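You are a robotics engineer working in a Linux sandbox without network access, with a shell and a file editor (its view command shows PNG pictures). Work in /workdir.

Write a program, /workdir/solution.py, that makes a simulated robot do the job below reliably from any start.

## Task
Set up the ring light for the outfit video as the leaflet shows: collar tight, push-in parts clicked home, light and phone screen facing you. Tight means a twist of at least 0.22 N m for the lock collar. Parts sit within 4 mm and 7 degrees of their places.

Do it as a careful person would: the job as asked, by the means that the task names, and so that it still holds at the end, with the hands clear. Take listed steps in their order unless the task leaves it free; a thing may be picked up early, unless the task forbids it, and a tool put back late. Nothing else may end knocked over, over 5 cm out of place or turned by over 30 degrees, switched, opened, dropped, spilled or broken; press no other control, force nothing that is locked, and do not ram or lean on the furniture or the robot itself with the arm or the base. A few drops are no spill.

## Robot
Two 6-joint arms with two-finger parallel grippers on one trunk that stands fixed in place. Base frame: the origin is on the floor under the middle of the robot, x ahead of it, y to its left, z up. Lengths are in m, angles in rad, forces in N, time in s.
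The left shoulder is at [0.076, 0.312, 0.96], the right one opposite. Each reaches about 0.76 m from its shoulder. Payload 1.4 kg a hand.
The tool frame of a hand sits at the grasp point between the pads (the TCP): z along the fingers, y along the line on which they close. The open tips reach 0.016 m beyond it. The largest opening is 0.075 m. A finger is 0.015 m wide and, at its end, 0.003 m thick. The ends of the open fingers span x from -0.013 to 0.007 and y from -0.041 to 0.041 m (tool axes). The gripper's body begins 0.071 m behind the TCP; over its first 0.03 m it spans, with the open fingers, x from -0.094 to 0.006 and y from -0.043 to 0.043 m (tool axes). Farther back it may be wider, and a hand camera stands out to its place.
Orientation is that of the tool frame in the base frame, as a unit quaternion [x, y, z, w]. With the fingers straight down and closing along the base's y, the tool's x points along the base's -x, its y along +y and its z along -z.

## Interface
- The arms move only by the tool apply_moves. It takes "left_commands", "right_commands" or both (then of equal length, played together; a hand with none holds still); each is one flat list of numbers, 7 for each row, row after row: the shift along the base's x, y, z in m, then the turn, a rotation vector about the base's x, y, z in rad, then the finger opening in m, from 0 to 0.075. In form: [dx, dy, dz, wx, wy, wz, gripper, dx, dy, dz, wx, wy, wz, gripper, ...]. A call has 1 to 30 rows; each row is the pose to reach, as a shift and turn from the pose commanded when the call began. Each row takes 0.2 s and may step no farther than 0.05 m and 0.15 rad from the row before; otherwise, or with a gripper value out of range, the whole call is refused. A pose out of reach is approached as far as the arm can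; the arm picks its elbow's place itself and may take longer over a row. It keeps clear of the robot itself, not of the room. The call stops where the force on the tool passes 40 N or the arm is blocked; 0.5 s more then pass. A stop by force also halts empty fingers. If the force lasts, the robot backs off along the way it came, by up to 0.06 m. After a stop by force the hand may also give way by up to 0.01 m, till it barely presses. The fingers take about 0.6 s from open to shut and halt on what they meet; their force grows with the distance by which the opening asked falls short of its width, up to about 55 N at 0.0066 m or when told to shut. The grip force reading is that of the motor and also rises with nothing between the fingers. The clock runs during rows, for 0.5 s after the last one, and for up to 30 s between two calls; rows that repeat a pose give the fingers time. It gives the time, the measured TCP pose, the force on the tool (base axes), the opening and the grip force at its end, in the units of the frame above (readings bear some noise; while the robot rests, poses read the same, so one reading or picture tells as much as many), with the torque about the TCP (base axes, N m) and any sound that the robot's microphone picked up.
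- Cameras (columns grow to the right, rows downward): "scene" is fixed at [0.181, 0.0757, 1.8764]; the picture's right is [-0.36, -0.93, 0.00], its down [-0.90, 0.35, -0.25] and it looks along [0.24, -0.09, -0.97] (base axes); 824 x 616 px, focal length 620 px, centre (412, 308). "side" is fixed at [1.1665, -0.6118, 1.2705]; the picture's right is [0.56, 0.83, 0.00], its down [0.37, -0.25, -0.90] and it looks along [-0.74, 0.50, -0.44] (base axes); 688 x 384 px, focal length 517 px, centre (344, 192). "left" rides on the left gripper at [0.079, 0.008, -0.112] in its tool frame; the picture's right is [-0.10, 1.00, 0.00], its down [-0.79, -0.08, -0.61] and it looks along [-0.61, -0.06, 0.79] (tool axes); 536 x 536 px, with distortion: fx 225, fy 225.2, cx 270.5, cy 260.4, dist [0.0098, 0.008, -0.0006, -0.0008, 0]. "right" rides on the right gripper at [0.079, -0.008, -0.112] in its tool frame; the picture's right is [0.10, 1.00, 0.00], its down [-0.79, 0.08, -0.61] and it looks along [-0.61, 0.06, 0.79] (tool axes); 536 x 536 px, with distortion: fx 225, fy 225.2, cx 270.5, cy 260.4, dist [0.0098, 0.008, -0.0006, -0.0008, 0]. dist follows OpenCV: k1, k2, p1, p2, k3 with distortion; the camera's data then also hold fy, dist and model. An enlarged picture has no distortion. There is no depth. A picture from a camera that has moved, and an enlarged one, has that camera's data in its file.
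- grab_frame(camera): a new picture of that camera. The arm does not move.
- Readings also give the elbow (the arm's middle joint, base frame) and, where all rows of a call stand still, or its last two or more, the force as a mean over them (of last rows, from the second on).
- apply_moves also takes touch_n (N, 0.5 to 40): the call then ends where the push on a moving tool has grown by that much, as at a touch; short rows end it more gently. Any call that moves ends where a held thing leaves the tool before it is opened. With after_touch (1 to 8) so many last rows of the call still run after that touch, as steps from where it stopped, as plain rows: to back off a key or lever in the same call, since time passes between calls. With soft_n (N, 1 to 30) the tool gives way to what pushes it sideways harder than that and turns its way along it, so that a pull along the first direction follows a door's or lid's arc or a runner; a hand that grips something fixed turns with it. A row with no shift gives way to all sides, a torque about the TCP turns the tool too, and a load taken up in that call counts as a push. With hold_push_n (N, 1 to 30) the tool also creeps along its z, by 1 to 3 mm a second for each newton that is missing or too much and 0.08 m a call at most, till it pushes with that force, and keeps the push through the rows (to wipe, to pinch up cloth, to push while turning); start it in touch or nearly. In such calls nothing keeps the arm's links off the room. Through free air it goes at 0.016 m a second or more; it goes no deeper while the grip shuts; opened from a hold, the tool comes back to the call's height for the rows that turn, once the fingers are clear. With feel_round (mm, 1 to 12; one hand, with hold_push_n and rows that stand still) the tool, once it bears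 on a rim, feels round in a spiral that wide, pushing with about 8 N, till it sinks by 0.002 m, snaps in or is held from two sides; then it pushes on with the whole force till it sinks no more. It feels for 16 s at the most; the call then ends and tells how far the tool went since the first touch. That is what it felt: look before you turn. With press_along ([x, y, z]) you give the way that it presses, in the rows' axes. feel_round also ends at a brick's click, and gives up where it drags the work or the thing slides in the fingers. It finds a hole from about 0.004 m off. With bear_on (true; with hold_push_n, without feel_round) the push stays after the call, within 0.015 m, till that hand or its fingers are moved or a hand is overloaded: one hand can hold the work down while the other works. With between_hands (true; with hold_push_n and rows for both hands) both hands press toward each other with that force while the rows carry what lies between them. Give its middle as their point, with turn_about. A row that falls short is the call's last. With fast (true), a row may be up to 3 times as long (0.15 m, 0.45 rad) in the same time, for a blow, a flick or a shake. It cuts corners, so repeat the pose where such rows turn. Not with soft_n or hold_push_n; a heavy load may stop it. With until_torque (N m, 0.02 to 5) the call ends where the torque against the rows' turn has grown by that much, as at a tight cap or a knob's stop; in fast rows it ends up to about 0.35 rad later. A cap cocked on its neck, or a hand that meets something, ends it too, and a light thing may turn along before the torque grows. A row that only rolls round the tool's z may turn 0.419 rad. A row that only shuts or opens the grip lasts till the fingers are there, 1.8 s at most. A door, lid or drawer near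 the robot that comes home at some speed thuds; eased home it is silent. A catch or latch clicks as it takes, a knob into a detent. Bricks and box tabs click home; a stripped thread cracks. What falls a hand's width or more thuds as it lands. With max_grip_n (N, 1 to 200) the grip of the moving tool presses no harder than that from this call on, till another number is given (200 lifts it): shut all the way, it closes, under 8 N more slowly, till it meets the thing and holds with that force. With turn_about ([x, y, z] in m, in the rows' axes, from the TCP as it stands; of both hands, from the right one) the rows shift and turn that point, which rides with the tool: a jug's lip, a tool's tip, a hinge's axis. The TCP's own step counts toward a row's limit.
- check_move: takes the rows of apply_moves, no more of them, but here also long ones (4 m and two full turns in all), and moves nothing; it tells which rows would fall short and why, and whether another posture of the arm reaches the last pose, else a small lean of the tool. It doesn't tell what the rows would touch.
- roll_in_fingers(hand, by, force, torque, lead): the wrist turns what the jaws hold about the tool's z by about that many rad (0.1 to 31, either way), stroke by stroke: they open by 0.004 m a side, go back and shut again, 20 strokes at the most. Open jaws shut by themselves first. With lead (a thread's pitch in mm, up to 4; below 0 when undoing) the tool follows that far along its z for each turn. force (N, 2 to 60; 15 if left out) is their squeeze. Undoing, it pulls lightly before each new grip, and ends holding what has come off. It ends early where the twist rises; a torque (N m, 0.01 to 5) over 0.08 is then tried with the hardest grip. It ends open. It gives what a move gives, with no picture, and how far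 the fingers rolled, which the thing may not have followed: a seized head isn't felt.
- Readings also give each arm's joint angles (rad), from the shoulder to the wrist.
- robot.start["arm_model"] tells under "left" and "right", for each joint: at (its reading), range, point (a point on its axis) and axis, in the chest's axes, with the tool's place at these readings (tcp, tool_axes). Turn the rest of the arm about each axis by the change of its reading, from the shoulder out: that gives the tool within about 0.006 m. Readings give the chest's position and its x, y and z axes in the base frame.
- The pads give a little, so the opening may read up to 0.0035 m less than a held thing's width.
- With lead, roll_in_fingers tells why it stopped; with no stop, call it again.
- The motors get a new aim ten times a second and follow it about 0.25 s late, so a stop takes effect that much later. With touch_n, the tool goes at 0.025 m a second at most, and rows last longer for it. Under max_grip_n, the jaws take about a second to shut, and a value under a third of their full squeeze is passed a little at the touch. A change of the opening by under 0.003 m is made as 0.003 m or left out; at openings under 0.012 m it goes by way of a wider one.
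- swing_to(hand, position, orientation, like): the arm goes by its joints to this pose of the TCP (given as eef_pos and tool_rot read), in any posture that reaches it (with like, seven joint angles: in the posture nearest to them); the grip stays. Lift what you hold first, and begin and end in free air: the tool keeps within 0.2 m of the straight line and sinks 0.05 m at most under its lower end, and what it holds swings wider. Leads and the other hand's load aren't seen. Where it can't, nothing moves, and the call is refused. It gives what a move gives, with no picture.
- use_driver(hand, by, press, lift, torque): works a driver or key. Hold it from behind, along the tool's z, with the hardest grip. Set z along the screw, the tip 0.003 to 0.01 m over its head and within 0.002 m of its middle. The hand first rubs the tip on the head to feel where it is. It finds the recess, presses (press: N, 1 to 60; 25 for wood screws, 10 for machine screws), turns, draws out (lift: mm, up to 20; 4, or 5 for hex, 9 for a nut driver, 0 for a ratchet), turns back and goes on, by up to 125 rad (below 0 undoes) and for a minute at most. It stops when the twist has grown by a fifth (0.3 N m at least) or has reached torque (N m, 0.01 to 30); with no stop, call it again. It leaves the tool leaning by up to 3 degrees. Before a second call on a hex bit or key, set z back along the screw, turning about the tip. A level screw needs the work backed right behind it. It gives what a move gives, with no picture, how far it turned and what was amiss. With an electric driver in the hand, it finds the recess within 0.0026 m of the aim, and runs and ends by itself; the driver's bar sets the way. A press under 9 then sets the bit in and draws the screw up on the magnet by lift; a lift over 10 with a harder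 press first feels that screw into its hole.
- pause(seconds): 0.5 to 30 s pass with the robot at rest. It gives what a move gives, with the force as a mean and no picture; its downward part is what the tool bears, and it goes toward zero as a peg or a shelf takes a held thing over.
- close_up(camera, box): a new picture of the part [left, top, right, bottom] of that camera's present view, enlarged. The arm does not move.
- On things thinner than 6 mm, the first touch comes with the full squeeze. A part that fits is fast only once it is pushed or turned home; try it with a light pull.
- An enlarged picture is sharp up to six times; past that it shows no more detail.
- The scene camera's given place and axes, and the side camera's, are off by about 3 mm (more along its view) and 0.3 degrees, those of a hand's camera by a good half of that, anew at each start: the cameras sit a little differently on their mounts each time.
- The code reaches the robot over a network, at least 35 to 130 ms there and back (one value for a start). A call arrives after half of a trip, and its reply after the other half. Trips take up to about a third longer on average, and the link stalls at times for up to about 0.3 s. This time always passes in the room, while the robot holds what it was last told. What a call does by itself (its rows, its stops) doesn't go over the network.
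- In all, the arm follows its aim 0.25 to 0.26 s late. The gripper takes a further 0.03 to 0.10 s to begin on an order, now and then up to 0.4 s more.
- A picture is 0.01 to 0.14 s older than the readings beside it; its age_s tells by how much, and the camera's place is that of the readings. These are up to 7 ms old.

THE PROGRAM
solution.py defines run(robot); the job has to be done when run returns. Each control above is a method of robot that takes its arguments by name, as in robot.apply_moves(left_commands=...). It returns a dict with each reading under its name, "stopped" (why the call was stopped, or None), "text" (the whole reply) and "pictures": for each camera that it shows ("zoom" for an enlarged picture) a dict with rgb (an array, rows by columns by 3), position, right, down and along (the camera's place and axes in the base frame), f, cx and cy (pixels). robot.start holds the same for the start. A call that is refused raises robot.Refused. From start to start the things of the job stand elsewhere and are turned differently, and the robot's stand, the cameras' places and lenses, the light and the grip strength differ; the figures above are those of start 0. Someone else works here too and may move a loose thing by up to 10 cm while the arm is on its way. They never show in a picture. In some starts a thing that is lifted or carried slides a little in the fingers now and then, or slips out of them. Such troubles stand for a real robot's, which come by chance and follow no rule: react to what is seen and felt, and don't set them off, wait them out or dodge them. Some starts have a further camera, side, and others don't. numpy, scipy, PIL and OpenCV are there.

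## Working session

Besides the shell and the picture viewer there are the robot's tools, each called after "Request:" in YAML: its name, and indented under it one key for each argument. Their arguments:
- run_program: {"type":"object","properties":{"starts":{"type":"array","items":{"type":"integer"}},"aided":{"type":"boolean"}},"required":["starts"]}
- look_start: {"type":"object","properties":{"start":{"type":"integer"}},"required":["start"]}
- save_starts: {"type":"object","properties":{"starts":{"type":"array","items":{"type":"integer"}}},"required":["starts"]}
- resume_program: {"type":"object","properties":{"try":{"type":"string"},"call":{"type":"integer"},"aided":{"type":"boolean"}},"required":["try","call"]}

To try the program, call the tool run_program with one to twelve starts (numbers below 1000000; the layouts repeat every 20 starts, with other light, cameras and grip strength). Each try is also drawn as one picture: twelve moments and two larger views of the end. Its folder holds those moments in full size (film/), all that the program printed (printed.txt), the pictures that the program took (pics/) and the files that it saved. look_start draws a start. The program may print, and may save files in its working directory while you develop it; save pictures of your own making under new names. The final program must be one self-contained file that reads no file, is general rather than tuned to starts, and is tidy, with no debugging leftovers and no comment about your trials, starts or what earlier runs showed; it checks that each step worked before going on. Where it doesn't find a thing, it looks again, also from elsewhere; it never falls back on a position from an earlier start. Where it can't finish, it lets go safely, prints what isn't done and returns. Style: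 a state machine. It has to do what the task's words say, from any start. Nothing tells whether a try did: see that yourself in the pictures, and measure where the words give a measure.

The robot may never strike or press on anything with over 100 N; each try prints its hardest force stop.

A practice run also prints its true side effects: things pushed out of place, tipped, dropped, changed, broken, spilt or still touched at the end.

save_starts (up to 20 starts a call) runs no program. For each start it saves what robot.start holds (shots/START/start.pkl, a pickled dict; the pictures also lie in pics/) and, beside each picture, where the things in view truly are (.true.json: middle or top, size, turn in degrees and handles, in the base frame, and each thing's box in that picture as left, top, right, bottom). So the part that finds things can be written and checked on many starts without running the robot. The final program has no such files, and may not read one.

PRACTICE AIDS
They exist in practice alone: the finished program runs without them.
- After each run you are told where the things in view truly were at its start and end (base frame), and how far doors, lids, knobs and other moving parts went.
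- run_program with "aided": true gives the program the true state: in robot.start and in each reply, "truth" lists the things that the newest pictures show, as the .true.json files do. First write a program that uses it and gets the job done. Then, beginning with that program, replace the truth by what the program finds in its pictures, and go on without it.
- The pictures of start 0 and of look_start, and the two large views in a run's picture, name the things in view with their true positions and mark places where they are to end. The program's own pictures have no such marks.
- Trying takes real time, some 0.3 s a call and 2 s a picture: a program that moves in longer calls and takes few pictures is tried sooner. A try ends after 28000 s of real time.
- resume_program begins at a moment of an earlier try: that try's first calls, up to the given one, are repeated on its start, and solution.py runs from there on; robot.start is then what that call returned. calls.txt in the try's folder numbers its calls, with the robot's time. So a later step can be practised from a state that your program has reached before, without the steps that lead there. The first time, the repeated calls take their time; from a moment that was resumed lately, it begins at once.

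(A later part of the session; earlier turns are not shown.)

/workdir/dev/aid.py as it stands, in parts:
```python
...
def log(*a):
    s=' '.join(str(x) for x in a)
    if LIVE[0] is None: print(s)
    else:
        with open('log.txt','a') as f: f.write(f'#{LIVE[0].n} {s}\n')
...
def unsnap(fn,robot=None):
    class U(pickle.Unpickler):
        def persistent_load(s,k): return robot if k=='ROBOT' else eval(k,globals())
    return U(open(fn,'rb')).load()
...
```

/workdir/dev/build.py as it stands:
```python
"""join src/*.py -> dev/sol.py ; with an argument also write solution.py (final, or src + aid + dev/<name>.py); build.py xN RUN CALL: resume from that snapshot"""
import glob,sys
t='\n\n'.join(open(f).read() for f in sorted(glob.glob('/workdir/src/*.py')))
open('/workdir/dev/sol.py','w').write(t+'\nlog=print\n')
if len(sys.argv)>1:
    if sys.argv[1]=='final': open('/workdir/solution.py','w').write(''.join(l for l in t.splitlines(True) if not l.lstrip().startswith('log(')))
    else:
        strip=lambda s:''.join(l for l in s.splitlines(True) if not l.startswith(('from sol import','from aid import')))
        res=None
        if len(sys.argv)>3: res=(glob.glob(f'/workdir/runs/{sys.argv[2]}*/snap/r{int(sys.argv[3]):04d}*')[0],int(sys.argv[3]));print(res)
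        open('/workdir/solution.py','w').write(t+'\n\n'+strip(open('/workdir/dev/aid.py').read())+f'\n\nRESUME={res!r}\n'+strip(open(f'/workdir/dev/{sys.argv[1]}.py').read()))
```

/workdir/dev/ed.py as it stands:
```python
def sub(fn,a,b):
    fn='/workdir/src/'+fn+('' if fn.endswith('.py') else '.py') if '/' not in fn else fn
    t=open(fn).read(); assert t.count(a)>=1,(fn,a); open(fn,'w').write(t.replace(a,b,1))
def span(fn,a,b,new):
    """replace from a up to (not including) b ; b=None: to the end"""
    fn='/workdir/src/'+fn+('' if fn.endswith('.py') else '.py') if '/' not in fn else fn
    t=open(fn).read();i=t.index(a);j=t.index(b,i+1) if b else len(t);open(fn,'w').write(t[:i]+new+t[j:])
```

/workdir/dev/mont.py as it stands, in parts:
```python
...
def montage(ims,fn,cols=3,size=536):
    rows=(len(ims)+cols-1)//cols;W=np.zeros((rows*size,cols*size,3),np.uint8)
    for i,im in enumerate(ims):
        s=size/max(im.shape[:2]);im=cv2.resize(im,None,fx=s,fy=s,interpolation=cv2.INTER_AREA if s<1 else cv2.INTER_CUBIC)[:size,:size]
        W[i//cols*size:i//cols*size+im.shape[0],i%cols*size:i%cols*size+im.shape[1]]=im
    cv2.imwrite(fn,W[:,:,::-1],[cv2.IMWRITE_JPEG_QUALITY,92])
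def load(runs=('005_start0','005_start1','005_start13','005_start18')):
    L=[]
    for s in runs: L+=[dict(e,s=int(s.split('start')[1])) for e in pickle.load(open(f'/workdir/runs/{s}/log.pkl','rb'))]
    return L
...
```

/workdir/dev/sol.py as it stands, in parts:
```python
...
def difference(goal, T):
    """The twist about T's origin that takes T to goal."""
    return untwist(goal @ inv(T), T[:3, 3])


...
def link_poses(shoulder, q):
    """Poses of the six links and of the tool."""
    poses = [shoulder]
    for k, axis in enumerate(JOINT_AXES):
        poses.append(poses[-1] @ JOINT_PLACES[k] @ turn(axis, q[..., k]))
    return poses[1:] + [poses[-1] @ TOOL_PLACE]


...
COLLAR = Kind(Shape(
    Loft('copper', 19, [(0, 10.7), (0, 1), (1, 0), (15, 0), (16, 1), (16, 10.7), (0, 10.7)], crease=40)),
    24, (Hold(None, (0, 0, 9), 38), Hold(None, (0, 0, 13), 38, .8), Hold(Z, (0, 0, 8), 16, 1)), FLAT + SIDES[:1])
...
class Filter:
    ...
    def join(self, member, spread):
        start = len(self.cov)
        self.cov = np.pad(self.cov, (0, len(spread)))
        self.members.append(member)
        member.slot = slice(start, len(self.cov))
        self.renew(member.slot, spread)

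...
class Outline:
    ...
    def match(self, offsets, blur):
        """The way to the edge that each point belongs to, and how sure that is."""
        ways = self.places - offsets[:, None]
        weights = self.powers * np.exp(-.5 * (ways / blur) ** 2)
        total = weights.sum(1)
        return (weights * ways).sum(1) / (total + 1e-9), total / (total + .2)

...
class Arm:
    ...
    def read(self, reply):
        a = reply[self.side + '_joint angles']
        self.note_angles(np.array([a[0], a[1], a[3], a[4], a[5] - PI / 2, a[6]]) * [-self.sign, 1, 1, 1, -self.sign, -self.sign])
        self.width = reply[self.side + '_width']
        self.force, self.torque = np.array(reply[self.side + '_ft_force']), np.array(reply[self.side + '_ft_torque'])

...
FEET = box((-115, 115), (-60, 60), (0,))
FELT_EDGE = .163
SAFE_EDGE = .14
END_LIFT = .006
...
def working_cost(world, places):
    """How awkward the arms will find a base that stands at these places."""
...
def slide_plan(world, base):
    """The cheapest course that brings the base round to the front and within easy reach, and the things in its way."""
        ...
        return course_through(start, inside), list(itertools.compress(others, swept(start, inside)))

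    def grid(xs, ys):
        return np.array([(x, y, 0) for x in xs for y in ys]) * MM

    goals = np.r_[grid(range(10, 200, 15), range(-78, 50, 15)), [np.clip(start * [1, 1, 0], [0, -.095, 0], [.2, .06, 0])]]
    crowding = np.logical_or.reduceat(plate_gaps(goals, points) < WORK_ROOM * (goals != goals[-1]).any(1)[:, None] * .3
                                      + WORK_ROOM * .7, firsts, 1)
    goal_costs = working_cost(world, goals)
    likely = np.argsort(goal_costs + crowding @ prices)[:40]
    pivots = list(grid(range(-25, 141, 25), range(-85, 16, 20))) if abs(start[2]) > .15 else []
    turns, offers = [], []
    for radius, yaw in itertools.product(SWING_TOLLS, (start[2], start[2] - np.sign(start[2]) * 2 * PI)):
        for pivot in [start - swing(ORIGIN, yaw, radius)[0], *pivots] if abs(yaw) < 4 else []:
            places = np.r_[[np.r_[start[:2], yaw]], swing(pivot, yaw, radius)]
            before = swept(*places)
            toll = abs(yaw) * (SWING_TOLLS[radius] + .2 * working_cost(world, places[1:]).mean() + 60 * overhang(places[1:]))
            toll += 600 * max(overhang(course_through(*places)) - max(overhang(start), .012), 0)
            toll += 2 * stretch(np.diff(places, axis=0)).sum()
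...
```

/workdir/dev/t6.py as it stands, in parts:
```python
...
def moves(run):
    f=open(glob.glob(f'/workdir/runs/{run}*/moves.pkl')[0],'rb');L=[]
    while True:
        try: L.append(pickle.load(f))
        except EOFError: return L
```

```bash
cd /workdir/dev; cat > /tmp/e.py <<'EOF'
import glob,json,cv2,numpy as np,sys
from mont import montage
d='/workdir/runs/050_start127'
L=[l.split() for l in open(d+'/calls.txt')]
calls=[(int(l[0]),float(l[1])) for l in L if 'close_up' in l]
files=sorted(glob.glob(d+'/pics/*zoom.png'),key=lambda f:int(f.split('/')[-1].split('_')[0]))
print(len(calls),len(files))
out=[]
for (n,t),f in zip(calls,files):
    j=json.load(open(f[:-3]+'json'));p=np.array(j['position'])
    out.append((n,t,f,p))
print(j.keys())
s=''
for n,t,f,p in out:
    if t>480: s+=f'{n}:{t:.0f}:'+('S' if p[2]>1.6 else '%.0f,%.0f,%.0f'%tuple(p*100))+' '
print(s)
import pickle;pickle.dump(out,open('/tmp/o127.pkl','wb'))
EOF
./py /tmp/e.py
```

```text
371 371
dict_keys(['position', 'right', 'down', 'along', 'f', 'cx', 'cy', 'age_s'])
354:480:57,-16,77 358:485:58,-16,79 360:490:36,-28,88 366:499:35,-27,90 367:499:S 368:499:S 369:499:S 371:503:27,-28,79 373:504:30,-27,76 379:512:32,-28,79 382:520:48,-27,95 388:528:48,-24,97 389:528:S 391:536:29,-27,77 393:537:32,-27,76 397:543:35,-27,79 400:551:49,-26,91 406:559:49,-29,93 407:559:S 408:560:S 411:574:48,-26,94 413:576:48,-26,91 420:584:48,-27,92 426:596:S 427:597:S 428:597:S 429:597:S 430:598:S 431:598:S 432:598:S 433:598:S 434:599:S 435:599:S 436:600:S 437:601:S 439:606:39,-43,87 441:610:50,-34,94 443:611:50,-34,91 447:617:50,-35,92 449:623:37,-10,95 453:627:37,-10,93 455:634:45,16,86 457:635:37,-10,93 458:636:45,16,86 467:650:37,-10,91 471:655:37,-10,96 472:655:S 474:658:31,-12,89 476:668:39,-25,92 478:670:39,-25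,89 482:676:39,-25,90 484:680:45,-13,92 486:682:45,-13,91 488:688:30,22,87 490:689:45,-13,90 491:690:30,22,87 500:703:45,-13,88 509:714:45,-13,94 510:715:S 512:719:32,11,79 517:731:S 518:731:S 519:731:S 520:732:S 521:732:S 522:732:S 523:733:S 524:733:S 525:733:S 527:737:31,30,95 529:742:34,21,94 531:743:34,21,91 536:749:33,21,92 538:752:32,18,92 544:761:32,18,93 545:762:S 546:762:S 548:767:39,34,94 550:769:39,33,91 555:775:39,32,92 557:781:52,-0,105 562:786:52,-1,102 564:791:43,-19,93 566:794:52,-0,103 567:794:43,-19,93 576:811:52,0,96 580:815:52,2,101 581:816:S 584:825:47,-30,86 586:830:44,-34,86 588:831:45,-34,82 593:838:47,-34,84 595:843:44,-10,97 598:846:44,-10,95 600:852:40,22,96 602:853:44,-10,94 603:854:40,22,96 610:867:44,-10,90 614:872:42,-11,95 616:874:50,-14,95 624:891:50,-14,92 632:908:50,-14,91 639:923:50,-14,91 646:936:50,-14,91 652:950:50,-14,91 659:964:50,-14,91 665:977:50,-14,91 673:993:50,-14,91 679:1007:50,-14,91 686:1022:50,-14,91 694:1037:50,-14,91 701:1051:50,-14,91 709:1066:50,-14,90 717:1080:50,-14,90 723:1094:50,-14,91 729:1107:50,-14,91 735:1120:50,-14,91 742:1139:50,-14,91 765:1165:50,-14,91 773:1183:50,-14,90 780:1202:50,-14,91 786:1219:50,-14,91 794:1236:50,-14,90 800:1254:50,-14,90 808:1272:50,-14,90 818:1286:S 821:1296:40,23,92 823:1297:41,23,89 828:1303:42,23,90 830:1306:43,15,100 834:1311:45,14,98 836:1317:54,-15,93 838:1319:44,15,97 839:1319:54,-15,93 848:1334:44,15,96 855:1342:43,15,100 856:1342:S 859:1351:42,-42,89 861:1357:48,-30,84 863:1358:48,-32,82 867:1364:48,-33,84 870:1376:50,-12,104 873:1379:49,-11,102 875:1386:52,26,97 877:1388:49,-11,102 878:1388:52,26,97 887:1403:49,-11,100 894:1411:47,-7,103 895:1412:S 897:1418:58,-39,84 899:1424:48,-22,80 901:1426:50,-22,78 905:1431:52,-23,80 908:1441:52,-14,110 909:1441:52,-14,110 913:1446:52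,-14,107 914:1446:52,-14,107 916:1448:52,-14,107 924:1457:52,-15,103 925:1458:52,-15,103 930:1462:52,-14,103 931:1463:52,-14,103 935:1468:50,-12,108 938:1475:41,-9,103 940:1477:42,-9,99 953:1493:42,-9,103 954:1494:S 957:1505:54,41,101 959:1507:57,40,99 965:1514:58,40,100 967:1520:47,9,114 971:1524:47,10,111 973:1531:45,-31,97 975:1533:47,10,111 976:1533:45,-31,97 985:1548:47,10,109 992:1556:43,11,112 993:1556:S 995:1561:35,36,92 997:1563:38,36,90 1001:1568:39,36,92 1003:1573:40,15,105 1006:1576:42,15,103 1008:1582:34,-23,100 1010:1584:42,15,103 1011:1584:34,-23,100 1020:1600:42,15,100 1024:1604:39,16,104 1025:1605:S 1027:1609:S 1028:1609:S 1029:1609:S 1030:1609:S 1031:1610:S 1032:1610:S 1033:1610:S 1034:1610:S 1035:1610:S 1036:1610:S 1037:1611:S 1038:1611:S 
```

View /workdir/runs/050_start127/film.png

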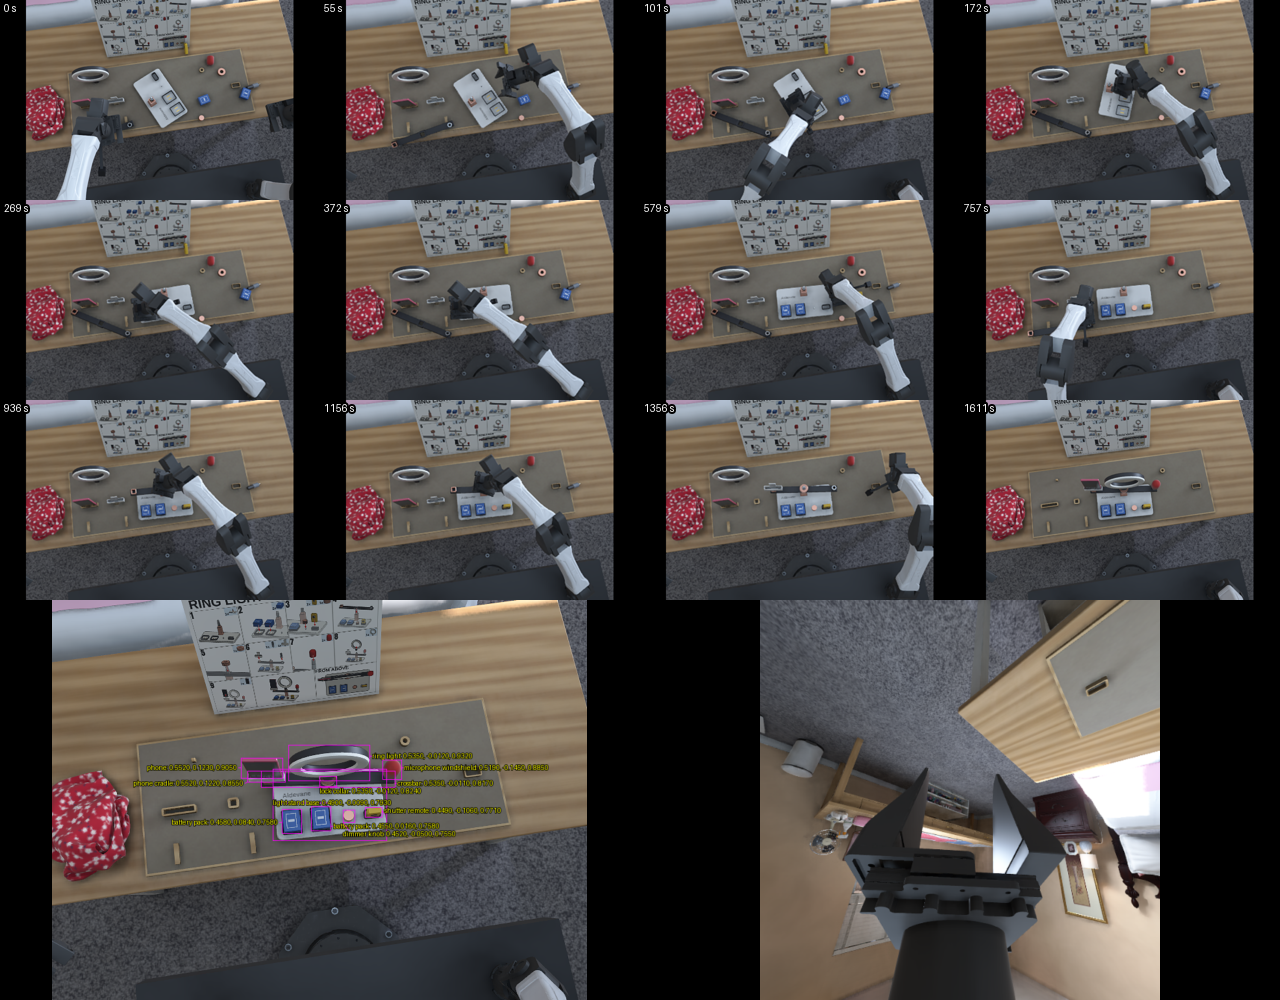

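```bash
cd /workdir/dev; cat > /tmp/e.py <<'EOF'
import pickle,cv2,numpy as np
from mont import montage
out={n:f for n,t,f,p in pickle.load(open('/tmp/o127.pkl','rb'))}
ims=[]
for n in (580,614,616,624,665,709,735,742,765,773,794,808):
    im=cv2.imread(out[n])[:,:,::-1];im=np.ascontiguousarray((255*(im/255.)**.65).astype('u1'));cv2.putText(im,str(n),(5,30),0,1,(255,255,0),2);ims.append(im)
montage(ims,'/workdir/v/a.jpg',4,400)
EOF
./py /tmp/e.py; sed -n 728,820p ../runs/050_start127/calls.txt | awk '{printf "%s:%s:%s ",$1,$2,substr($4,1,2)}'
```

```text
728:1106.5:ap 729:1106.7:cl 730:1108.1:ap 731:1110.8:ap 732:1115.0:ap 733:1116.4:ap 734:1119.8:ap 735:1119.9:cl 736:1121.6:ap 737:1122.6:ap 738:1124.5:ap 739:1133.3:ap 740:1135.1:ap 741:1138.5:ap 742:1138.7:cl 743:1140.2:ap 744:1141.2:ap 745:1142.2:ap 746:1143.6:ap 747:1144.7:ap 748:1145.5:sw 749:1146.7:ap 750:1147.9:ap 751:1149.1:ap 752:1150.3:ap 753:1151.5:ap 754:1152.8:ap 755:1154.0:ap 756:1155.2:ap 757:1156.4:ap 758:1157.6:ap 759:1158.8:ap 760:1160.0:ap 761:1161.2:ap 762:1162.5:ap 763:1163.9:ap 764:1164.9:ap 765:1165.0:cl 766:1166.6:ap 767:1167.6:ap 768:1168.6:ap 769:1170.3:ap 770:1177.9:ap 771:1179.3:ap 772:1182.7:ap 773:1182.8:cl 774:1184.2:ap 775:1185.2:ap 776:1187.2:ap 777:1197.6:ap 778:1199.0:ap 779:1202.4:ap 780:1202.5:cl 781:1204.0:ap 782:1205.4:ap 783:1214.2:ap 784:1215.6:ap 785:1218.9:ap 786:1219.0:cl 787:1220.4:ap 788:1221.6:ap 789:1222.6:ap 790:1224.6:ap 791:1231.4:ap 792:1232.8:ap 793:1236.1:ap 794:1236.2:cl 795:1237.6:ap 796:1239.0:ap 797:1249.0:ap 798:1250.4:ap 799:1254.1:ap 800:1254.2:cl 801:1255.7:ap 802:1256.7:ap 803:1257.7:ap 804:1259.1:ap 805:1266.7:ap 806:1268.1:ap 807:1271.3:ap 808:1271.5:cl 809:1273.0:ap 810:1275.3:ap 811:1277.3:ap 812:1278.2:sw 813:1279.4:ap 814:1280.6:ap 815:1281.8:ap 816:1283.2:ap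 817:1285.5:ap 818:1285.6:cl 819:1291.1:ap 820:1295.4:ap 
```

View /workdir/v/a.jpg

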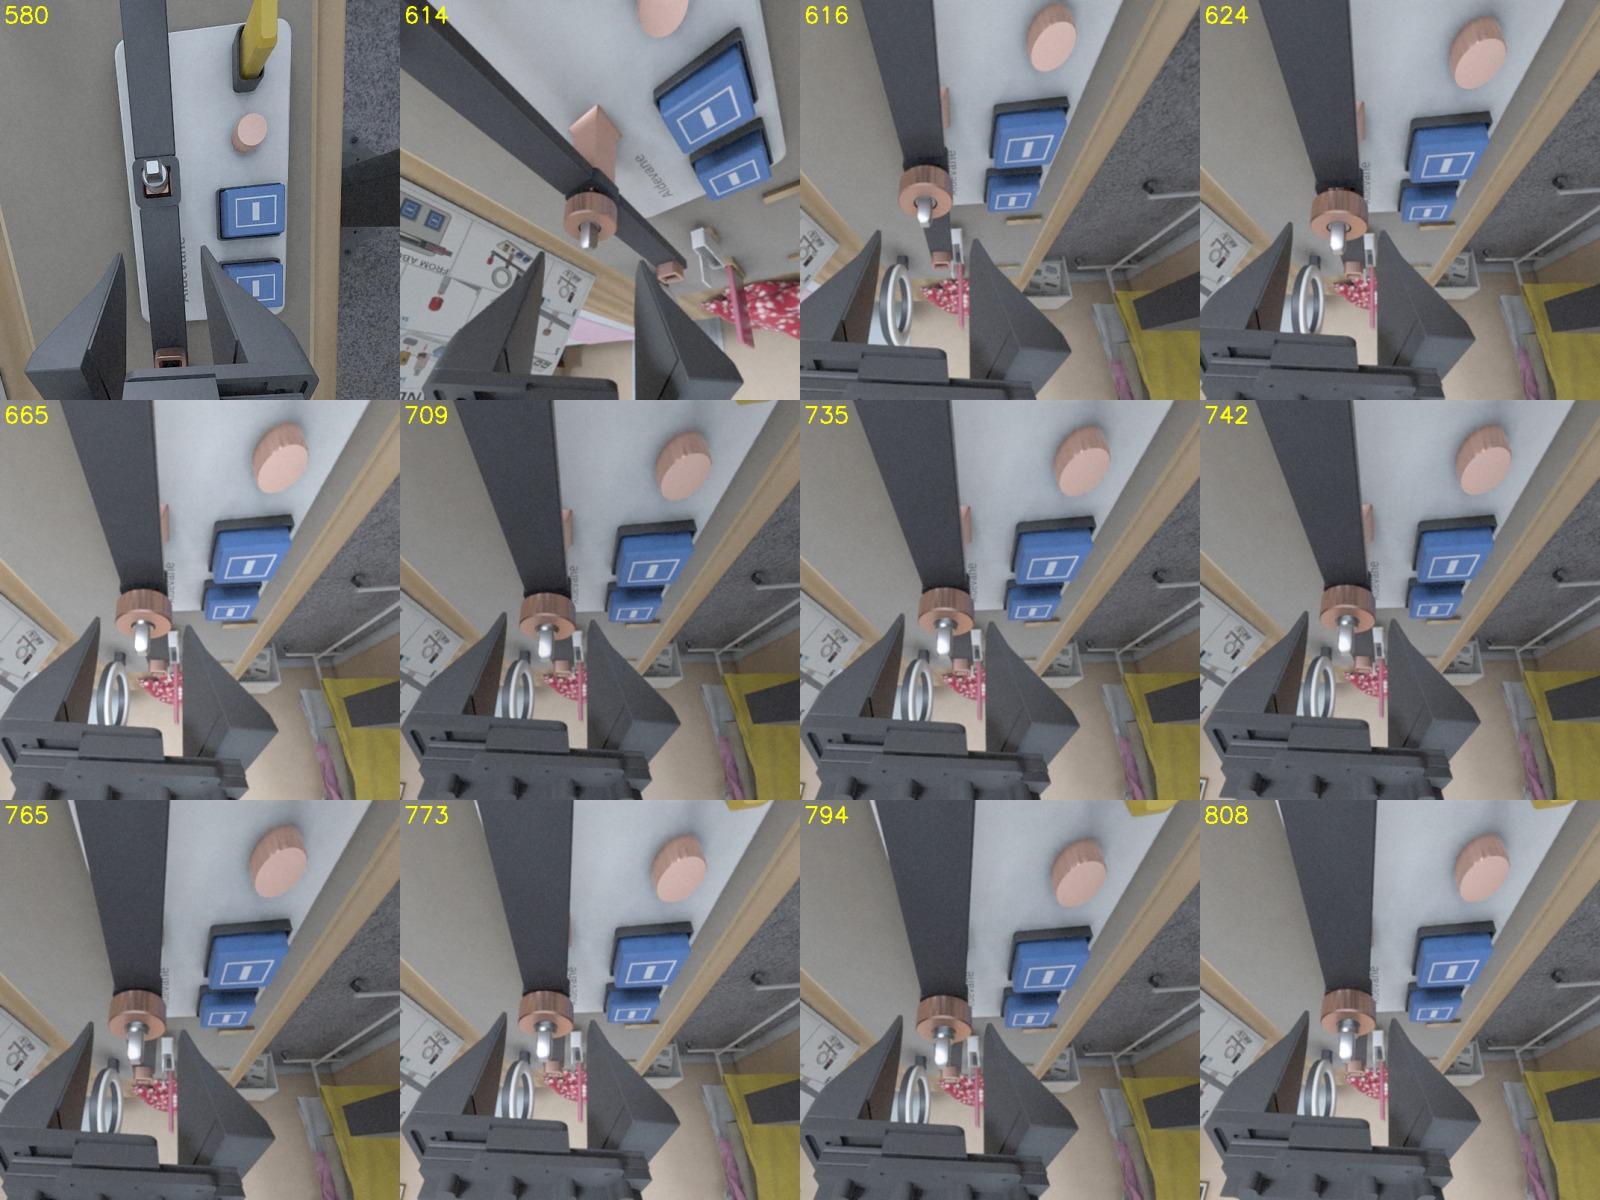

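```bash
cd /workdir/dev; cat > /tmp/e.py <<'EOF'
import glob,re,pickle
from aid import *
for d in sorted(glob.glob('/workdir/runs/04[67]_*')):
    L=open(d+'/log.txt').read().splitlines()
    M={}
    with open(d+'/moves.pkl','rb') as f:
        try:
            while 1:
                m=pickle.load(f);M[m[0]]=m
        except EOFError: pass
    s='';seq=[];last=None
    def flush():
        global s,seq
        if seq:
            n0=seq[0][0];qa=M[n0][3] if n0 in M else None
            T0=link_poses(np.eye(4),qa)[-1]
            s+=' [h%.1f'%last
            for n,r in seq:
                T=link_poses(np.eye(4),M[n][-2])[-1];dd=difference(T,T0)
                s+=' %.2f/%.0f°/%.1f'%(r,np.degrees(dd[5]),dd[2]*1e3)
            s+=']'
        seq=[]
    hs=[]
    for l in L:
        m=re.match(r'#(\d+) TWIST (\S+)',l)
        if m: seq.append((int(m[1]),float(m[2])))
        m=re.match(r'#(\d+) COLLAR (\S+) (.*)',l)
        if m: flush();last=float(m[2]);hs.append('%.1f%s'%(last,'' if m[3]=='None' else '*'))
    flush()
    print(d[-12:],len(hs),' '.join(hs[-7:]),s)
EOF
./py /tmp/e.py
```

```text
/046_start80 16 3.5 2.9 2.3 1.8 1.2 0.7 0.2  [h0.2 0.32/-2°/0.0 0.39/-2°/0.1 0.47/-3°/0.1 0.48/-3°/0.1]
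/046_start82 16 3.6 3.2 2.5 1.9 1.3 0.9 0.5  [h0.5 0.43/-1°/0.0 0.46/-2°/0.0]
/046_start83 15 4.5 4.0 3.3 2.8 2.2 1.6 0.9  [h0.9 0.40/-1°/-0.0 0.49/-1°/-0.0 0.52/-1°/-0.0]
/046_start86 16 3.7 3.1 2.5 2.0 1.3 0.8 0.4  [h0.4 0.46/-1°/-0.1 0.53/-1°/0.4]
/046_start87 22 1.2 0.9 0.4 0.1 -0.3 -0.8 -1.1  [h-1.1 0.32/-1°/0.0 0.40/-1°/0.5 0.38/-1°/0.4 0.40/-1°/0.4 0.38/-1°/0.4 0.46/-2°/-0.3 0.44/-2°/0.1]
/046_start88 18 2.6 2.1 1.6 1.2 0.7 0.3 -0.2  [h-0.2 0.25/-1°/-0.3 0.36/-2°/-0.2 0.43/-2°/-0.2 0.46/-2°/0.7]
/046_start89 16 3.7 3.0 2.5 1.9 1.2 0.8 0.4  [h0.4 0.23/-2°/0.0 0.29/-3°/0.1 0.37/-4°/0.1 0.29/-6°/0.1 0.25/-8°/0.1 0.23/-10°/0.1 0.37/-12°/0.1 0.35/-13°/0.1 0.44/-14°/0.2 0.56/-16°/0.2]
/046_start90 15 4.4 3.9 3.5 2.9 2.2 1.8 1.1  [h1.1 0.35/-1°/0.0 0.41/-2°/-0.0 0.43/-3°/-0.0 0.50/-4°/-0.0]
/046_start91 18 2.6 2.1 1.5 1.1 0.5 0.3 -0.1  [h-0.1 0.30/-1°/-0.5 0.44/-2°/-0.5 0.40/-2°/0.0 0.44/-3°/0.1 0.46/-3°/0.1]
/046_start93 16 3.6 3.2 2.6 2.0 1.4 0.9 0.4  [h0.4 0.35/-1°/0.0 0.33/-2°/-0.1 0.35/-4°/0.3 0.33/-5°/0.2 0.22/-8°/0.4 0.27/-9°/0.3 0.44/-10°/-0.0 0.50/-11°/-0.1]
/046_start96 16 3.9 3.2 2.7 2.0 1.5 0.9 0.8  [h0.8 0.32/-1°/0.0 0.40/-2°/0.0 0.39/-3°/0.1 0.38/-4°/0.1 0.20/-6°/-0.4 0.32/-8°/-0.3 0.39/-9°/-0.3 0.46/-10°/-0.3 0.51/-11°/-0.2]
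/046_start97 21 3.6 3.1 2.7 2.3 1.9 1.4 1.1  [h1.1 0.39/-1°/0.0 0.42/-1°/-0.5 0.46/-2°/-0.5 0.51/-2°/-0.5]
047_start100 16 3.4 3.0 2.3 1.6 1.2 0.6 0.3  [h0.3 0.25/-1°/-0.2 0.33/-2°/0.3 0.38/-3°/0.4 0.31/-5°/-0.1 0.31/-6°/0.3 0.19/-9°/-0.1 0.19/-11°/-0.1 0.37/-13°/-0.1 0.49/-14°/-0.1 0.51/-15°/-0.1]
047_start101 16 3.8 3.3 2.7 2.2 1.4 1.0 0.6  [h0.6 0.32/-1°/-0.0 0.38/-2°/-0.1 0.32/-4°/-0.2 0.21/-6°/-0.4 0.31/-7°/-0.6 0.42/-9°/0.2 0.45/-10°/0.2 0.47/-11°/0.2]
047_start104 16 3.5 3.0 2.5 1.8 1.2 0.8 0.4  [h0.4 0.40/-1°/-0.3 0.47/-2°/-0.3 0.51/-2°/-0.3]
047_start105 18 1.7 1.4 0.9 0.4 -2.4 -1.2 -2.6  [h-2.6 0.32/-1°/0.1 0.38/-1°/0.7 0.43/-1°/0.2 0.48/-2°/0.2]
047_start108 15 4.8 4.0 3.5 3.0 2.3 1.8 1.2  [h1.2 0.39/-1°/0.0 0.47/-1°/-0.1 0.51/-2°/-0.5]
047_start109 16 3.7 3.2 2.7 2.0 1.4 0.9 0.6  [h0.6 0.28/-1°/-0.6 0.40/-2°/-0.6 0.40/-2°/-0.6 0.43/-3°/-0.6 0.51/-3°/-0.5]
047_start111 20 2.1 1.6 1.2 0.8 0.5 0.2 -0.4  [h-0.4 0.36/-1°/-0.5 0.51/-1°/0.0 0.50/-1°/-0.2]
047_start112 16 3.6 3.0 2.5 1.9 1.2 0.8 0.3  [h0.3 0.28/-2°/-0.9 0.31/-3°/-0.8 0.40/-3°/0.1 0.44/-4°/-0.8 0.50/-5°/0.1]
047_start114 15 4.4 4.0 3.6 2.9 2.3 1.8 1.2  [h1.2 0.37/-1°/-0.3 0.39/-2°/-0.3 0.44/-2°/-0.3 0.48/-3°/-0.3]
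047_start115 16 3.5 2.9 2.3 1.7 1.2 0.7 0.3  [h0.3 0.31/-1°/0.0 0.44/-2°/0.0 0.45/-3°/0.1]
047_start118 16 3.4 2.8 2.2 1.6 1.0 0.5 0.2  [h0.2 0.43/-1°/0.0 0.54/-1°/-0.8]
047_start119 16 3.8 3.1 2.5 2.0 1.2 0.9 0.3  [h0.3 0.36/-1°/0.3 0.41/-1°/0.3 0.46/-1°/0.3 0.47/-2°/0.3]
```

```bash
cd /workdir/dev; cat > /tmp/e.py <<'EOF'
from ed import *
sub('i_slide','''    goal_costs = working_cost(world, goals)
''','''    goal_costs = working_cost(world, goals)
    goal_costs += STEEPER * (goal_costs - EASY_WORK).clip(0)
''')
sub('i_slide','''FELT_EDGE = .163
''','''EASY_WORK = 3.5
STEEPER = 4.
FELT_EDGE = .163
''')
EOF
./py /tmp/e.py; python build.py; cat > /tmp/e2.py <<'EOF'
from aid import *
import sol,glob
from multiprocessing import Pool
def one(fn):
    A,_=unsnap(fn);w=A.world;s=fn.split('/')[-3][-8:]+' '+fn.split('/')[-1][1:5]
    first=fn in FIRST
    res=[]
    for steep,mv in ((0,0),(4,0))+(((4,2),) if first else ()):
        sol.STEEPER=steep
        if mv: A.parts['crossbar'].moves+=mv
        try:
            c,h=slide_plan(w,A.base);res.append('%.1f%s'%(working_cost(w,c[-1:])[0],[t.name[:4] for t in h]))
        except Setback as e: res.append(str(e))
    return s+' '+' | '.join(res) if first or res[0]!=res[1] else None
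F=[];FIRST=[]
for d in sorted(glob.glob('/workdir/runs/04[67]_*')):
    f=sorted(glob.glob(d+'/snap/r*place_base*'));F+=f;FIRST+=f[:1]
print(len(F))
with Pool(2) as p:
    for r in p.imap(one,F):
        if r: print(r,flush=True)
EOF
timeout 500 ./py /tmp/e2.py
```

```text
127
_start80 0033 0.4['seco', 'remo'] | 0.4['seco', 'remo'] | 0.4['seco', 'remo']
_start82 0058 0.8['cros'] | 0.8['cros'] | 0.8['cros']
_start83 0035 10.6[] | 10.6[] | 10.6[]
_start86 0033 0.5['knob'] | 0.5['knob'] | 0.5['knob']
_start87 0036 3.8[] | 1.7['batt', 'knob'] | 1.7['batt', 'knob']
_start87 0057 3.8[] | 1.7['batt', 'knob']
_start87 0090 3.9[] | 1.2['batt', 'knob']
_start87 0123 3.9[] | 1.2['batt', 'knob']
_start87 0154 4.0[] | 1.3['batt', 'knob']
_start87 0195 3.7[] | 1.0['batt', 'knob']
_start88 0033 1.3[] | 1.3[] | 1.3[]
_start89 0033 11.0['cros'] | 11.0['cros'] | 11.0['cros']
_start90 0033 0.4['cros', 'knob'] | 0.4['cros', 'knob'] | 0.4['cros', 'knob']
_start91 0033 1.2[] | 1.2[] | 1.2[]
_start93 0034 0.0['coll'] | 0.0['coll'] | 0.0['coll']
_start96 0034 5.2[] | 5.2[] | 5.2[]
_start97 0037 10.4[] | 10.4[] | 10.4[]
start100 0033 1.6['remo'] | 1.6['remo'] | 1.6['remo']
start101 0034 0.0[] | 0.0[] | 0.0[]
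start104 0033 0.0['cros'] | 0.0['cros'] | 3.3['micr']
start105 0033 5.8['seco', 'remo', 'micr'] | 2.9['cros', 'seco', 'remo', 'micr'] | 2.9['cros', 'seco', 'remo', 'micr']
start105 0052 5.8['seco', 'remo', 'micr'] | 2.9['cros', 'seco', 'remo', 'micr']
start105 0075 5.8['remo', 'micr'] | 2.9['cros', 'remo', 'micr']
start105 0099 5.8['micr'] | 2.9['cros', 'micr']
start105 0120 5.8[] | 2.9['cros']
start105 0150 5.2[] | 2.4['cros']
start108 0034 0.0['batt'] | 0.0['batt'] | 0.0['batt']
start109 0037 10.9['cros'] | 10.9['cros'] | 10.9['cros']
start111 0033 1.3[] | 1.3[] | 1.3[]
start112 0035 0.0['batt', 'knob'] | 0.0['batt', 'knob'] | 0.0['batt', 'knob']
start114 0033 1.9['cros'] | 1.9['cros'] | 1.9['cros']
start115 0035 0.9[] | 0.9[] | 0.9[]
start118 0033 0.0['cros', 'wind', 'micr'] | 0.0['cros', 'wind', 'micr'] | 0.0['cros', 'wind', 'micr']
start119 0034 0.2['seco', 'wind'] | 0.2['seco', 'wind'] | 0.2['seco', 'wind']
```

```bash
cd /workdir; grep -h "SETBACK" runs/04[5-7]_*/log.txt | sed 's/^#[0-9]* //' | sort | uniq -c | sort -rn | cut -c1-200; sed -n 115,172p src/a_math.py; cd dev; cat > /tmp/e.py <<'EOF'
import glob,json,numpy as np
for s in (120,126,127,122,129):
    d=f'/workdir/runs/050_start{s}'
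    L=[l.split() for l in open(d+'/calls.txt')]
    calls=[(int(l[0]),float(l[1])) for l in L if 'close_up' in l]
    files=sorted(glob.glob(d+'/pics/*zoom.png'),key=lambda f:int(f.split('/')[-1].split('_')[0]))
    P={n:np.array(json.load(open(f[:-3]+'json'))['position']) for (n,t),f in zip(calls,files)}
    o=''
    for l in L:
        n=int(l[0]);o+={'apply_moves':'m','swing_to':'w'}.get(l[3]) or ('S' if P[n][2]>1.6 else '(%d:%.0f,%.0f,%.0f)'%(n,*P[n]*100))
    import re
    for m in re.finditer(r'S{4,}',o):
        print(s,o[max(0,m.start()-150):m.end()+25])
    print()
EOF
./py /tmp/e.py
```

```text
     10 SETBACK no grip reaches the phone in ['carry_on', 'put_away', 'leg']
      8 SETBACK no grip reaches the ring light in ['carry_on', 'put_away', 'leg']
      4 SETBACK the knob is not where it was in ['fetch', 'take', 'grip']
      4 SETBACK no grip reaches the ring light in ['fetch', 'plan_leg', 'leg']
      2 SETBACK the ring light is not in its seat in ['inspect']
      2 SETBACK the left arm was stopped: out of reach in ['insert', 'insert', 'line_up', 'watcher', 'travel']
      2 SETBACK the left arm finds no clear way in ['place_base', 'slide', 'park', 'travel', 'route']
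      2 SETBACK the left arm cannot reach there in ['insert', 'insert', 'line_up', 'line', 'straight']
      2 SETBACK the knob is not in its seat in ['inspect']
      2 SETBACK the crossbar did not stay where it was put in ['fetch', 'relay', 'set_down']
      2 SETBACK the base is not where it was in ['place_base', 'slide', 'grip']
      1 SETBACK the windshield is not where it was in ['place_base', 'set_aside', 'examine']
      1 SETBACK the windshield is not where it was in ['fetch', 'take', 'grip']
      1 SETBACK the second battery is not where it was in ['place_base', 'set_aside', 'examine']
      1 SETBACK the right arm cannot reach there in ['insert', 'insert', 'line', 'straight']
      1 SETBACK the microphone is not in the fingers in ['fetch', 'relay', 'take', 'check_hold']
      1 SETBACK the microphone is not in its seat in ['inspect']
      1 SETBACK the microphone did not stay where it was put in ['carry_on', 'put_away', 'set_down']
      1 SETBACK the left arm cannot reach there in ['insert', 'insert', 'line_up', 'travel', 'route']
      1 SETBACK the knob is not where it was in ['fetch', 'examine']
      1 SETBACK the fingers missed the base in ['place_base', 'slide', 'grip']
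      1 SETBACK the crossbar is not where it was in ['fetch', 'take', 'grip']
      1 SETBACK the crossbar is not in the fingers in ['insert', 'insert', 'line_up', 'check_hold']
      1 SETBACK the crossbar is not in the fingers in ['fetch', 'take', 'check_hold']
      1 SETBACK the battery is not where it was in ['fetch', 'take', 'grip']
      1 SETBACK no camera finds the ring light in ['search']


# ---------------------------------------------------------------------------------------------------------------------
# Arm kinematics

JOINT_AXES = (2, 1, 1, 1, 0, 2)
JOINT_PLACES = shift(np.array([[0, 0, 0], [20, 0, 0], [0, 0, 264], [-60, 0, 245], [0, 0, 74], [0, 0, 35.3]]) * MM)
TOOL_PLACE = shift([.044, 0, .131])
LOWEST = np.array([-2.58, -1.535, .035, -1.535, -1.535, -2.059])
HIGHEST = np.array([2.58, 2.059, 3.054, 1.535, 1.535, 2.059])
COMPLIANCE = np.array([.0125, .014, .0132, .105, .105, .1])
DEAD_BAND = np.array([3., 15., 6.5, 6., 7., 5.]) * MM
STICK_SLIP = np.array([1.7, 3.5, 4., 3.5, 2., 2.]) * MM


def link_poses(shoulder, q):
    """Poses of the six links and of the tool."""
    poses = [shoulder]
    for k, axis in enumerate(JOINT_AXES):
        poses.append(poses[-1] @ JOINT_PLACES[k] @ turn(axis, q[..., k]))
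    return poses[1:] + [poses[-1] @ TOOL_PLACE]


def joint_twists(shoulder, q):
    """Columns: the tool's twist about the origin for each joint."""
    links = link_poses(shoulder, q)
    axes = np.stack([T[..., :3, axis] for T, axis in zip(links, JOINT_AXES)], -2)
    places = np.stack([T[..., :3, 3] for T in links[:6]], -2)
    return np.swapaxes(np.concatenate([cross(places, axes), axes], -1), -1, -2)


def joint_angles(shoulder, T):
    """Joint angles that give the tool these poses; past its reach the elbow's angle comes out under its limit."""
    x, z, wrist = (v @ shoulder[:3, :3] for v in (T[..., :3, 0], T[..., :3, 2], T[..., :3, 3] - shoulder[:3, 3]))
    wrist = wrist - .044 * x - .1663 * z
    q1 = np.arctan2(wrist[..., 1], wrist[..., 0])
    c, s = np.cos(q1), np.sin(q1)
    (x_out, x_side), (z_out, z_side) = ((c * v[..., 0] + s * v[..., 1], c * v[..., 1] - s * v[..., 0]) for v in (x, z))
    q5 = -np.arcsin(np.clip(z_side, -1, 1))
    pitch = (np.arctan2(z_out, z[..., 2]) + 1) % (2 * PI) - 1
    c, s = np.cos(pitch), np.sin(pitch)
    q6 = np.arctan2(np.cos(q5) * x_side + np.sin(q5) * (s * x_out + c * x[..., 2]), c * x_out - s * x[..., 2])
    out, up = np.hypot(wrist[..., 0], wrist[..., 1]) - .02 - .074 * s, wrist[..., 2] - .074 * c
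    upper, fore = .264, np.hypot(.06, .245)
    cosine = (out ** 2 + up ** 2 - upper ** 2 - fore ** 2) / (2 * upper * fore)
    bend = np.where(cosine < 1, np.arccos(np.clip(cosine, -1, 1)), -1.)
    q2 = np.arctan2(out, up) - np.arctan2(fore * np.sin(bend), upper + fore * np.cos(bend))
    q3 = bend + np.arctan2(.06, .245)
    return np.stack([q1, q2, q3, pitch - q2 - q3, q5, q6], -1)


def strain(q):
    """Cost of a posture: it grows toward the joints' limits, the stretched elbow and the chest, and is endless at them."""
    room, across = np.minimum(q - LOWEST, HIGHEST - q), np.sin(q[..., 1]) * abs(np.sin(q[..., 0]))
    cost = ((np.maximum(.3 - room, 0) / .2) ** 2).sum(-1) + (np.maximum(1. - q[..., 2], 0) / .25) ** 2
    cost += (np.maximum(.65 - q[..., 2], 0) / .08) ** 2 + (np.maximum(across - .82, 0) / .05) ** 2
    cost += (np.maximum(abs(q[..., 0]) - 1.1, 0) / .2) ** 2 + .1 * q[..., 5] ** 2 + .3 * q[..., 4] ** 4
    return np.where((room.min(-1) > .04) & (q[..., 2] > .42) & (across < .92) & (abs(q[..., 0]) < 1.42), cost, np.inf)
120 mmSSSSSSSSSSSSSSSSm(20:36,11,102)m(22:56,21
120 )mmmmm(68:48,-29,90)mm(71:47,-22,91)mmwmm(77:47,-22,92)SSSm(82:42,-1,85)m(84:45,-1,82)mmm(88:43,-5,81)m(90:39,-10,81)m(92:36,-14,81)wmm(96:32,-14,85)mSSSSSSSSSSSSSSSm(114:34,-13,86)m(116:35,
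120 2)mmm(88:43,-5,81)m(90:39,-10,81)m(92:36,-14,81)wmm(96:32,-14,85)mSSSSSSSSSSSSSSSm(114:34,-13,86)m(116:35,-13,83)mmm(120:34,-15,82)wmm(124:31,-15,86)mSSSSSSSSSSSSSSSSm(143:33,-32,89)m(145:34,
120 ,33,102)m(746:43,-0,116)mmmm(751:44,-0,114)(752:44,-0,114)m(754:24,-13,96)m(756:45,-0,114)(757:24,-13,96)mmmmmwmw(766:45,-0,111)wmmwmm(773:46,2,115)SmSSSSSSSSSSSS

126 mmSSSSSSSSSSSSSSSSm(20:38,1,102)m(22:55,10,
126 )mmmm(44:28,-30,90)m(46:33,-42,90)mmwmm(52:33,-43,91)SSm(56:42,-16,87)m(58:44,-15,84)mmm(62:41,-16,82)m(64:37,-16,82)m(66:33,-16,82)wmm(70:30,-17,86)mSSSSSSSSSSSSSSSSm(89:43,-34,88)m(91:49,-2
126 mmmwmw(452:36,-2,95)wmmwwmm(460:33,-3,99)m(462:35,-2,102)m(464:36,-3,99)mmwmmmwwmm(475:35,-3,101)Sm(478:53,-45,88)m(480:60,-33,81)m(482:60,-34,78)mmmmSSSSSSm(494:55,-62,90)m(496:57,
126 :35,-2,102)m(464:36,-3,99)mmwmmmwwmm(475:35,-3,101)Sm(478:53,-45,88)m(480:60,-33,81)m(482:60,-34,78)mmmmSSSSSSm(494:55,-62,90)m(496:57,-62,89)mwmmwmmmSSSSSSm(512:52,-49,87)m(514:48,
126 )m(677:49,36,86)mmm(681:49,34,88)m(683:48,12,100)mm(686:50,12,98)m(688:21,-9,96)m(690:50,12,98)(691:21,-9,96)mmwmw(697:50,12,95)wmmwmm(704:51,17,98)SmSSSSSSSSSSSS

127 mmSSSSSSSSSSSSSSSSSSm(22:32,12,102)m(24:52,22
127 39:32,20,89)m(41:33,21,87)mmm(45:35,21,88)m(47:37,23,89)mmwmm(53:36,23,91)Sm(56:33,-2,85)m(58:35,-1,82)mmmmm(64:38,5,81)mw(67:39,8,81)wmm(71:35,7,85)mSSSSSSSSSSSSSSSm(89:56,-10,80)m(91:55,-7
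127 8,5,81)mw(67:39,8,81)wmm(71:35,7,85)mSSSSSSSSSSSSSSSm(89:56,-10,80)m(91:55,-7,78)mmmmmm(98:54,-7,77)m(100:52,-7,77)mw(103:50,-6,77)wmm(107:48,-10,79)mSSSSSSSSSSSSSSSm(125:50,-12,83)m(127:51,
127 48,-10,79)mSSSSSSSSSSSSSSSm(125:50,-12,83)m(127:51,-9,81)mmmm(132:51,-5,80)m(134:49,-3,80)m(136:49,0,80)m(138:50,2,80)mw(141:49,2,80)wmm(145:45,1,83)mSSSSSSSSSSSSSSSm(163:44,-2,84)m(165:46,-
127 0,2,80)mw(141:49,2,80)wmm(145:45,1,83)mSSSSSSSSSSSSSSSm(163:44,-2,84)m(165:46,-1,82)mmmm(170:44,-2,81)m(172:43,-1,81)m(174:39,-0,81)wmm(178:35,-0,84)mSSSSSSSSSSSSSSSSm(197:38,-21,90)m(199:33,
127 (228:44,-4,87)m(230:37,34,85)m(232:44,-3,89)(233:37,34,85)mmwmwmwmwmw(245:41,-6,86)mm(248:45,-4,89)mmm(252:45,-4,87)mm(255:39,35,85)mm(258:45,-4,92)mmSSSSSSSSSSSmm(274:46,-4,88)mmmm(279:
127 )Sm(391:29,-27,77)m(393:32,-27,76)mmm(397:35,-27,79)mm(400:49,-26,91)mmwmm(406:49,-29,93)SSmm(411:48,-26,94)m(413:48,-26,91)mmmmmm(420:48,-27,92)mwmmmSSSSSSSSSSSSm(439:39,-43,87)m(441:50,
127 -25,90)m(484:45,-13,92)m(486:45,-13,91)m(488:30,22,87)m(490:45,-13,90)(491:30,22,87)mmmmmwmw(500:45,-13,88)wmmmwwmm(509:45,-13,94)Sm(512:32,11,79)mmmmSSSSSSSSSm(527:31,30,95)m(529:34,2
127 mmm(1001:39,36,92)m(1003:40,15,105)mm(1006:42,15,103)m(1008:34,-23,100)m(1010:42,15,103)(1011:34,-23,100)mmmmmwmw(1020:42,15,100)wmm(1024:39,16,104)SmSSSSSSSSSSSS

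122 mmSSSSSSSSSSSSSSSSSSSSSSm(26:38,9,102)m(28:58,22,
122 mmSSSSSSSSSSSSSSSSSSSSSSm(26:38,9,102)m(28:58,22,89)m(30:34,-9,95)mm(33:37,-14,102)m(35:36,10,89)m(37:56,-24,88)mm(40:40,-33,101)(41:40,-33,101)mSSSSSSSSSSSSSm(57:28,12,94)m(59:32,8,9
122 18,90)mmwmm(74:38,18,92)SSmm(79:50,-21,81)m(81:51,-18,80)mmm(85:46,-18,79)m(87:41,-18,79)m(89:37,-13,79)m(91:35,-7,79)mw(94:35,-7,79)wmm(98:31,-9,82)mSSSSSSSSSSSSSSSm(116:32,-27,90)m(118:33,
122 -18,80)mmm(85:46,-18,79)m(87:41,-18,79)m(89:37,-13,79)m(91:35,-7,79)mw(94:35,-7,79)wmm(98:31,-9,82)mSSSSSSSSSSSSSSSm(116:32,-27,90)m(118:33,-26,93)mmmSSSSSSSSSSSSSSSm(138:34,-16,80)m(140:35,
122 SSSSSSm(116:32,-27,90)m(118:33,-26,93)mmmSSSSSSSSSSSSSSSm(138:34,-16,80)m(140:35,-14,79)mmm(144:35,-7,78)m(146:37,1,78)m(148:41,5,78)wmm(152:36,6,80)mSSSSSSSSSSSSSSSm(170:50,-14,86)m(172:50,
122 )wmm(152:36,6,80)mSSSSSSSSSSSSSSSm(170:50,-14,86)m(172:50,-12,83)mmmmmm(179:48,-11,82)m(181:46,-10,82)m(183:45,-9,82)m(185:46,-7,83)wmm(189:43,-8,87)mSSSSSSSSSSSSSSSm(207:43,-13,86)m(209:45,
122 13,86)m(209:45,-11,84)mmmm(214:44,-10,82)m(216:42,-9,82)m(218:41,-7,82)m(220:39,-8,83)m(222:35,-9,82)m(224:34,-9,82)m(226:34,-10,82)wmm(230:31,-9,87)mSSSSSSSSSSSSSSSSSSm(251:33,-30,88)m(253:30,
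122 38,5,96)m(647:48,-25,92)m(649:38,5,96)(650:48,-25,92)mmmmmwmw(659:38,5,94)wmwwmm(666:36,5,98)Smm(670:54,-26,82)m(672:56,-13,80)m(674:58,-14,77)mmmwmmmSSSSSSSm(690:54,-25,82)m(692:53,
122 2)m(819:37,32,89)mmm(823:39,31,91)m(825:34,5,104)mm(828:36,5,102)m(830:30,-16,96)m(832:37,5,101)(833:30,-16,96)mmmmwmw(841:37,5,99)wmm(845:34,5,103)SmSSSSSSSSSSSS

129 mmSSSSSSSSSSSSSSSSm(20:36,18,102)m(22:36,-5
129 30,94)m(39:37,34,92)m(41:37,34,89)mmm(45:37,34,90)mm(48:32,20,89)mmwmm(54:32,20,92)SSm(58:38,11,86)m(60:40,11,83)mmmmmmw(68:38,11,83)wmm(72:35,11,88)mSSSSSSSSSSSSSSSSm(91:38,-22,89)m(93:40,-2
129 mmmmmw(68:38,11,83)wmm(72:35,11,88)mSSSSSSSSSSSSSSSSm(91:38,-22,89)m(93:40,-22,93)m(95:39,-23,90)mmm(99:40,-23,90)m(101:33,-31,91)mmwmm(107:33,-31,93)SSSSSm(114:46,-18,86)m(116:45,
129 23,90)m(101:33,-31,91)mmwmm(107:33,-31,93)SSSSSm(114:46,-18,86)m(116:45,-19,88)m(118:46,-19,85)mmmm(123:47,-19,86)m(125:41,-30,87)mmwmm(131:40,-30,88)SSSSSSm(139:52,-6,83)m(141:52,-
129 -6,83)m(141:52,-3,81)mmmmmm(148:49,-6,79)m(150:47,-8,79)m(152:45,-8,79)m(154:43,-7,80)m(156:43,-6,80)m(158:44,-4,80)mw(161:43,-5,80)wmm(165:39,-5,83)mSSSSSSSSSSSSSSSm(183:38,-8,86)m(185:41,-
129 (158:44,-4,80)mw(161:43,-5,80)wmm(165:39,-5,83)mSSSSSSSSSSSSSSSm(183:38,-8,86)m(185:41,-8,84)mmmmmm(192:38,-10,82)mw(195:37,-10,82)wmm(199:33,-10,86)mSSSSSSSSSSSSSSSm(217:34,-10,86)m(219:36,
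129 92:38,-10,82)mw(195:37,-10,82)wmm(199:33,-10,86)mSSSSSSSSSSSSSSSm(217:34,-10,86)m(219:36,-10,83)mmmm(224:35,-10,82)m(226:32,-11,82)wmm(230:29,-11,86)mSSSSSSSSSSSSSSSSm(249:32,-32,93)m(251:32,
129 -31,91)mm(258:39,-9,93)m(260:39,-8,91)m(262:39,-8,91)mmmmwmw(270:39,-9,90)wmwwmm(277:39,-9,95)Sm(280:29,-40,92)m(282:27,-40,93)m(284:27,-39,90)mmmwmmmSSSSSSSSSSSSSm(306:26,-39,89)m(308:30,
129 02)m(774:43,1,115)mm(777:44,1,113)(778:44,1,113)m(780:23,-10,96)m(782:45,2,113)(783:23,-10,96)mmmwmw(790:45,2,110)(791:45,2,110)wmmwmm(798:46,4,114)SmSSSSSSSSSSSS
```

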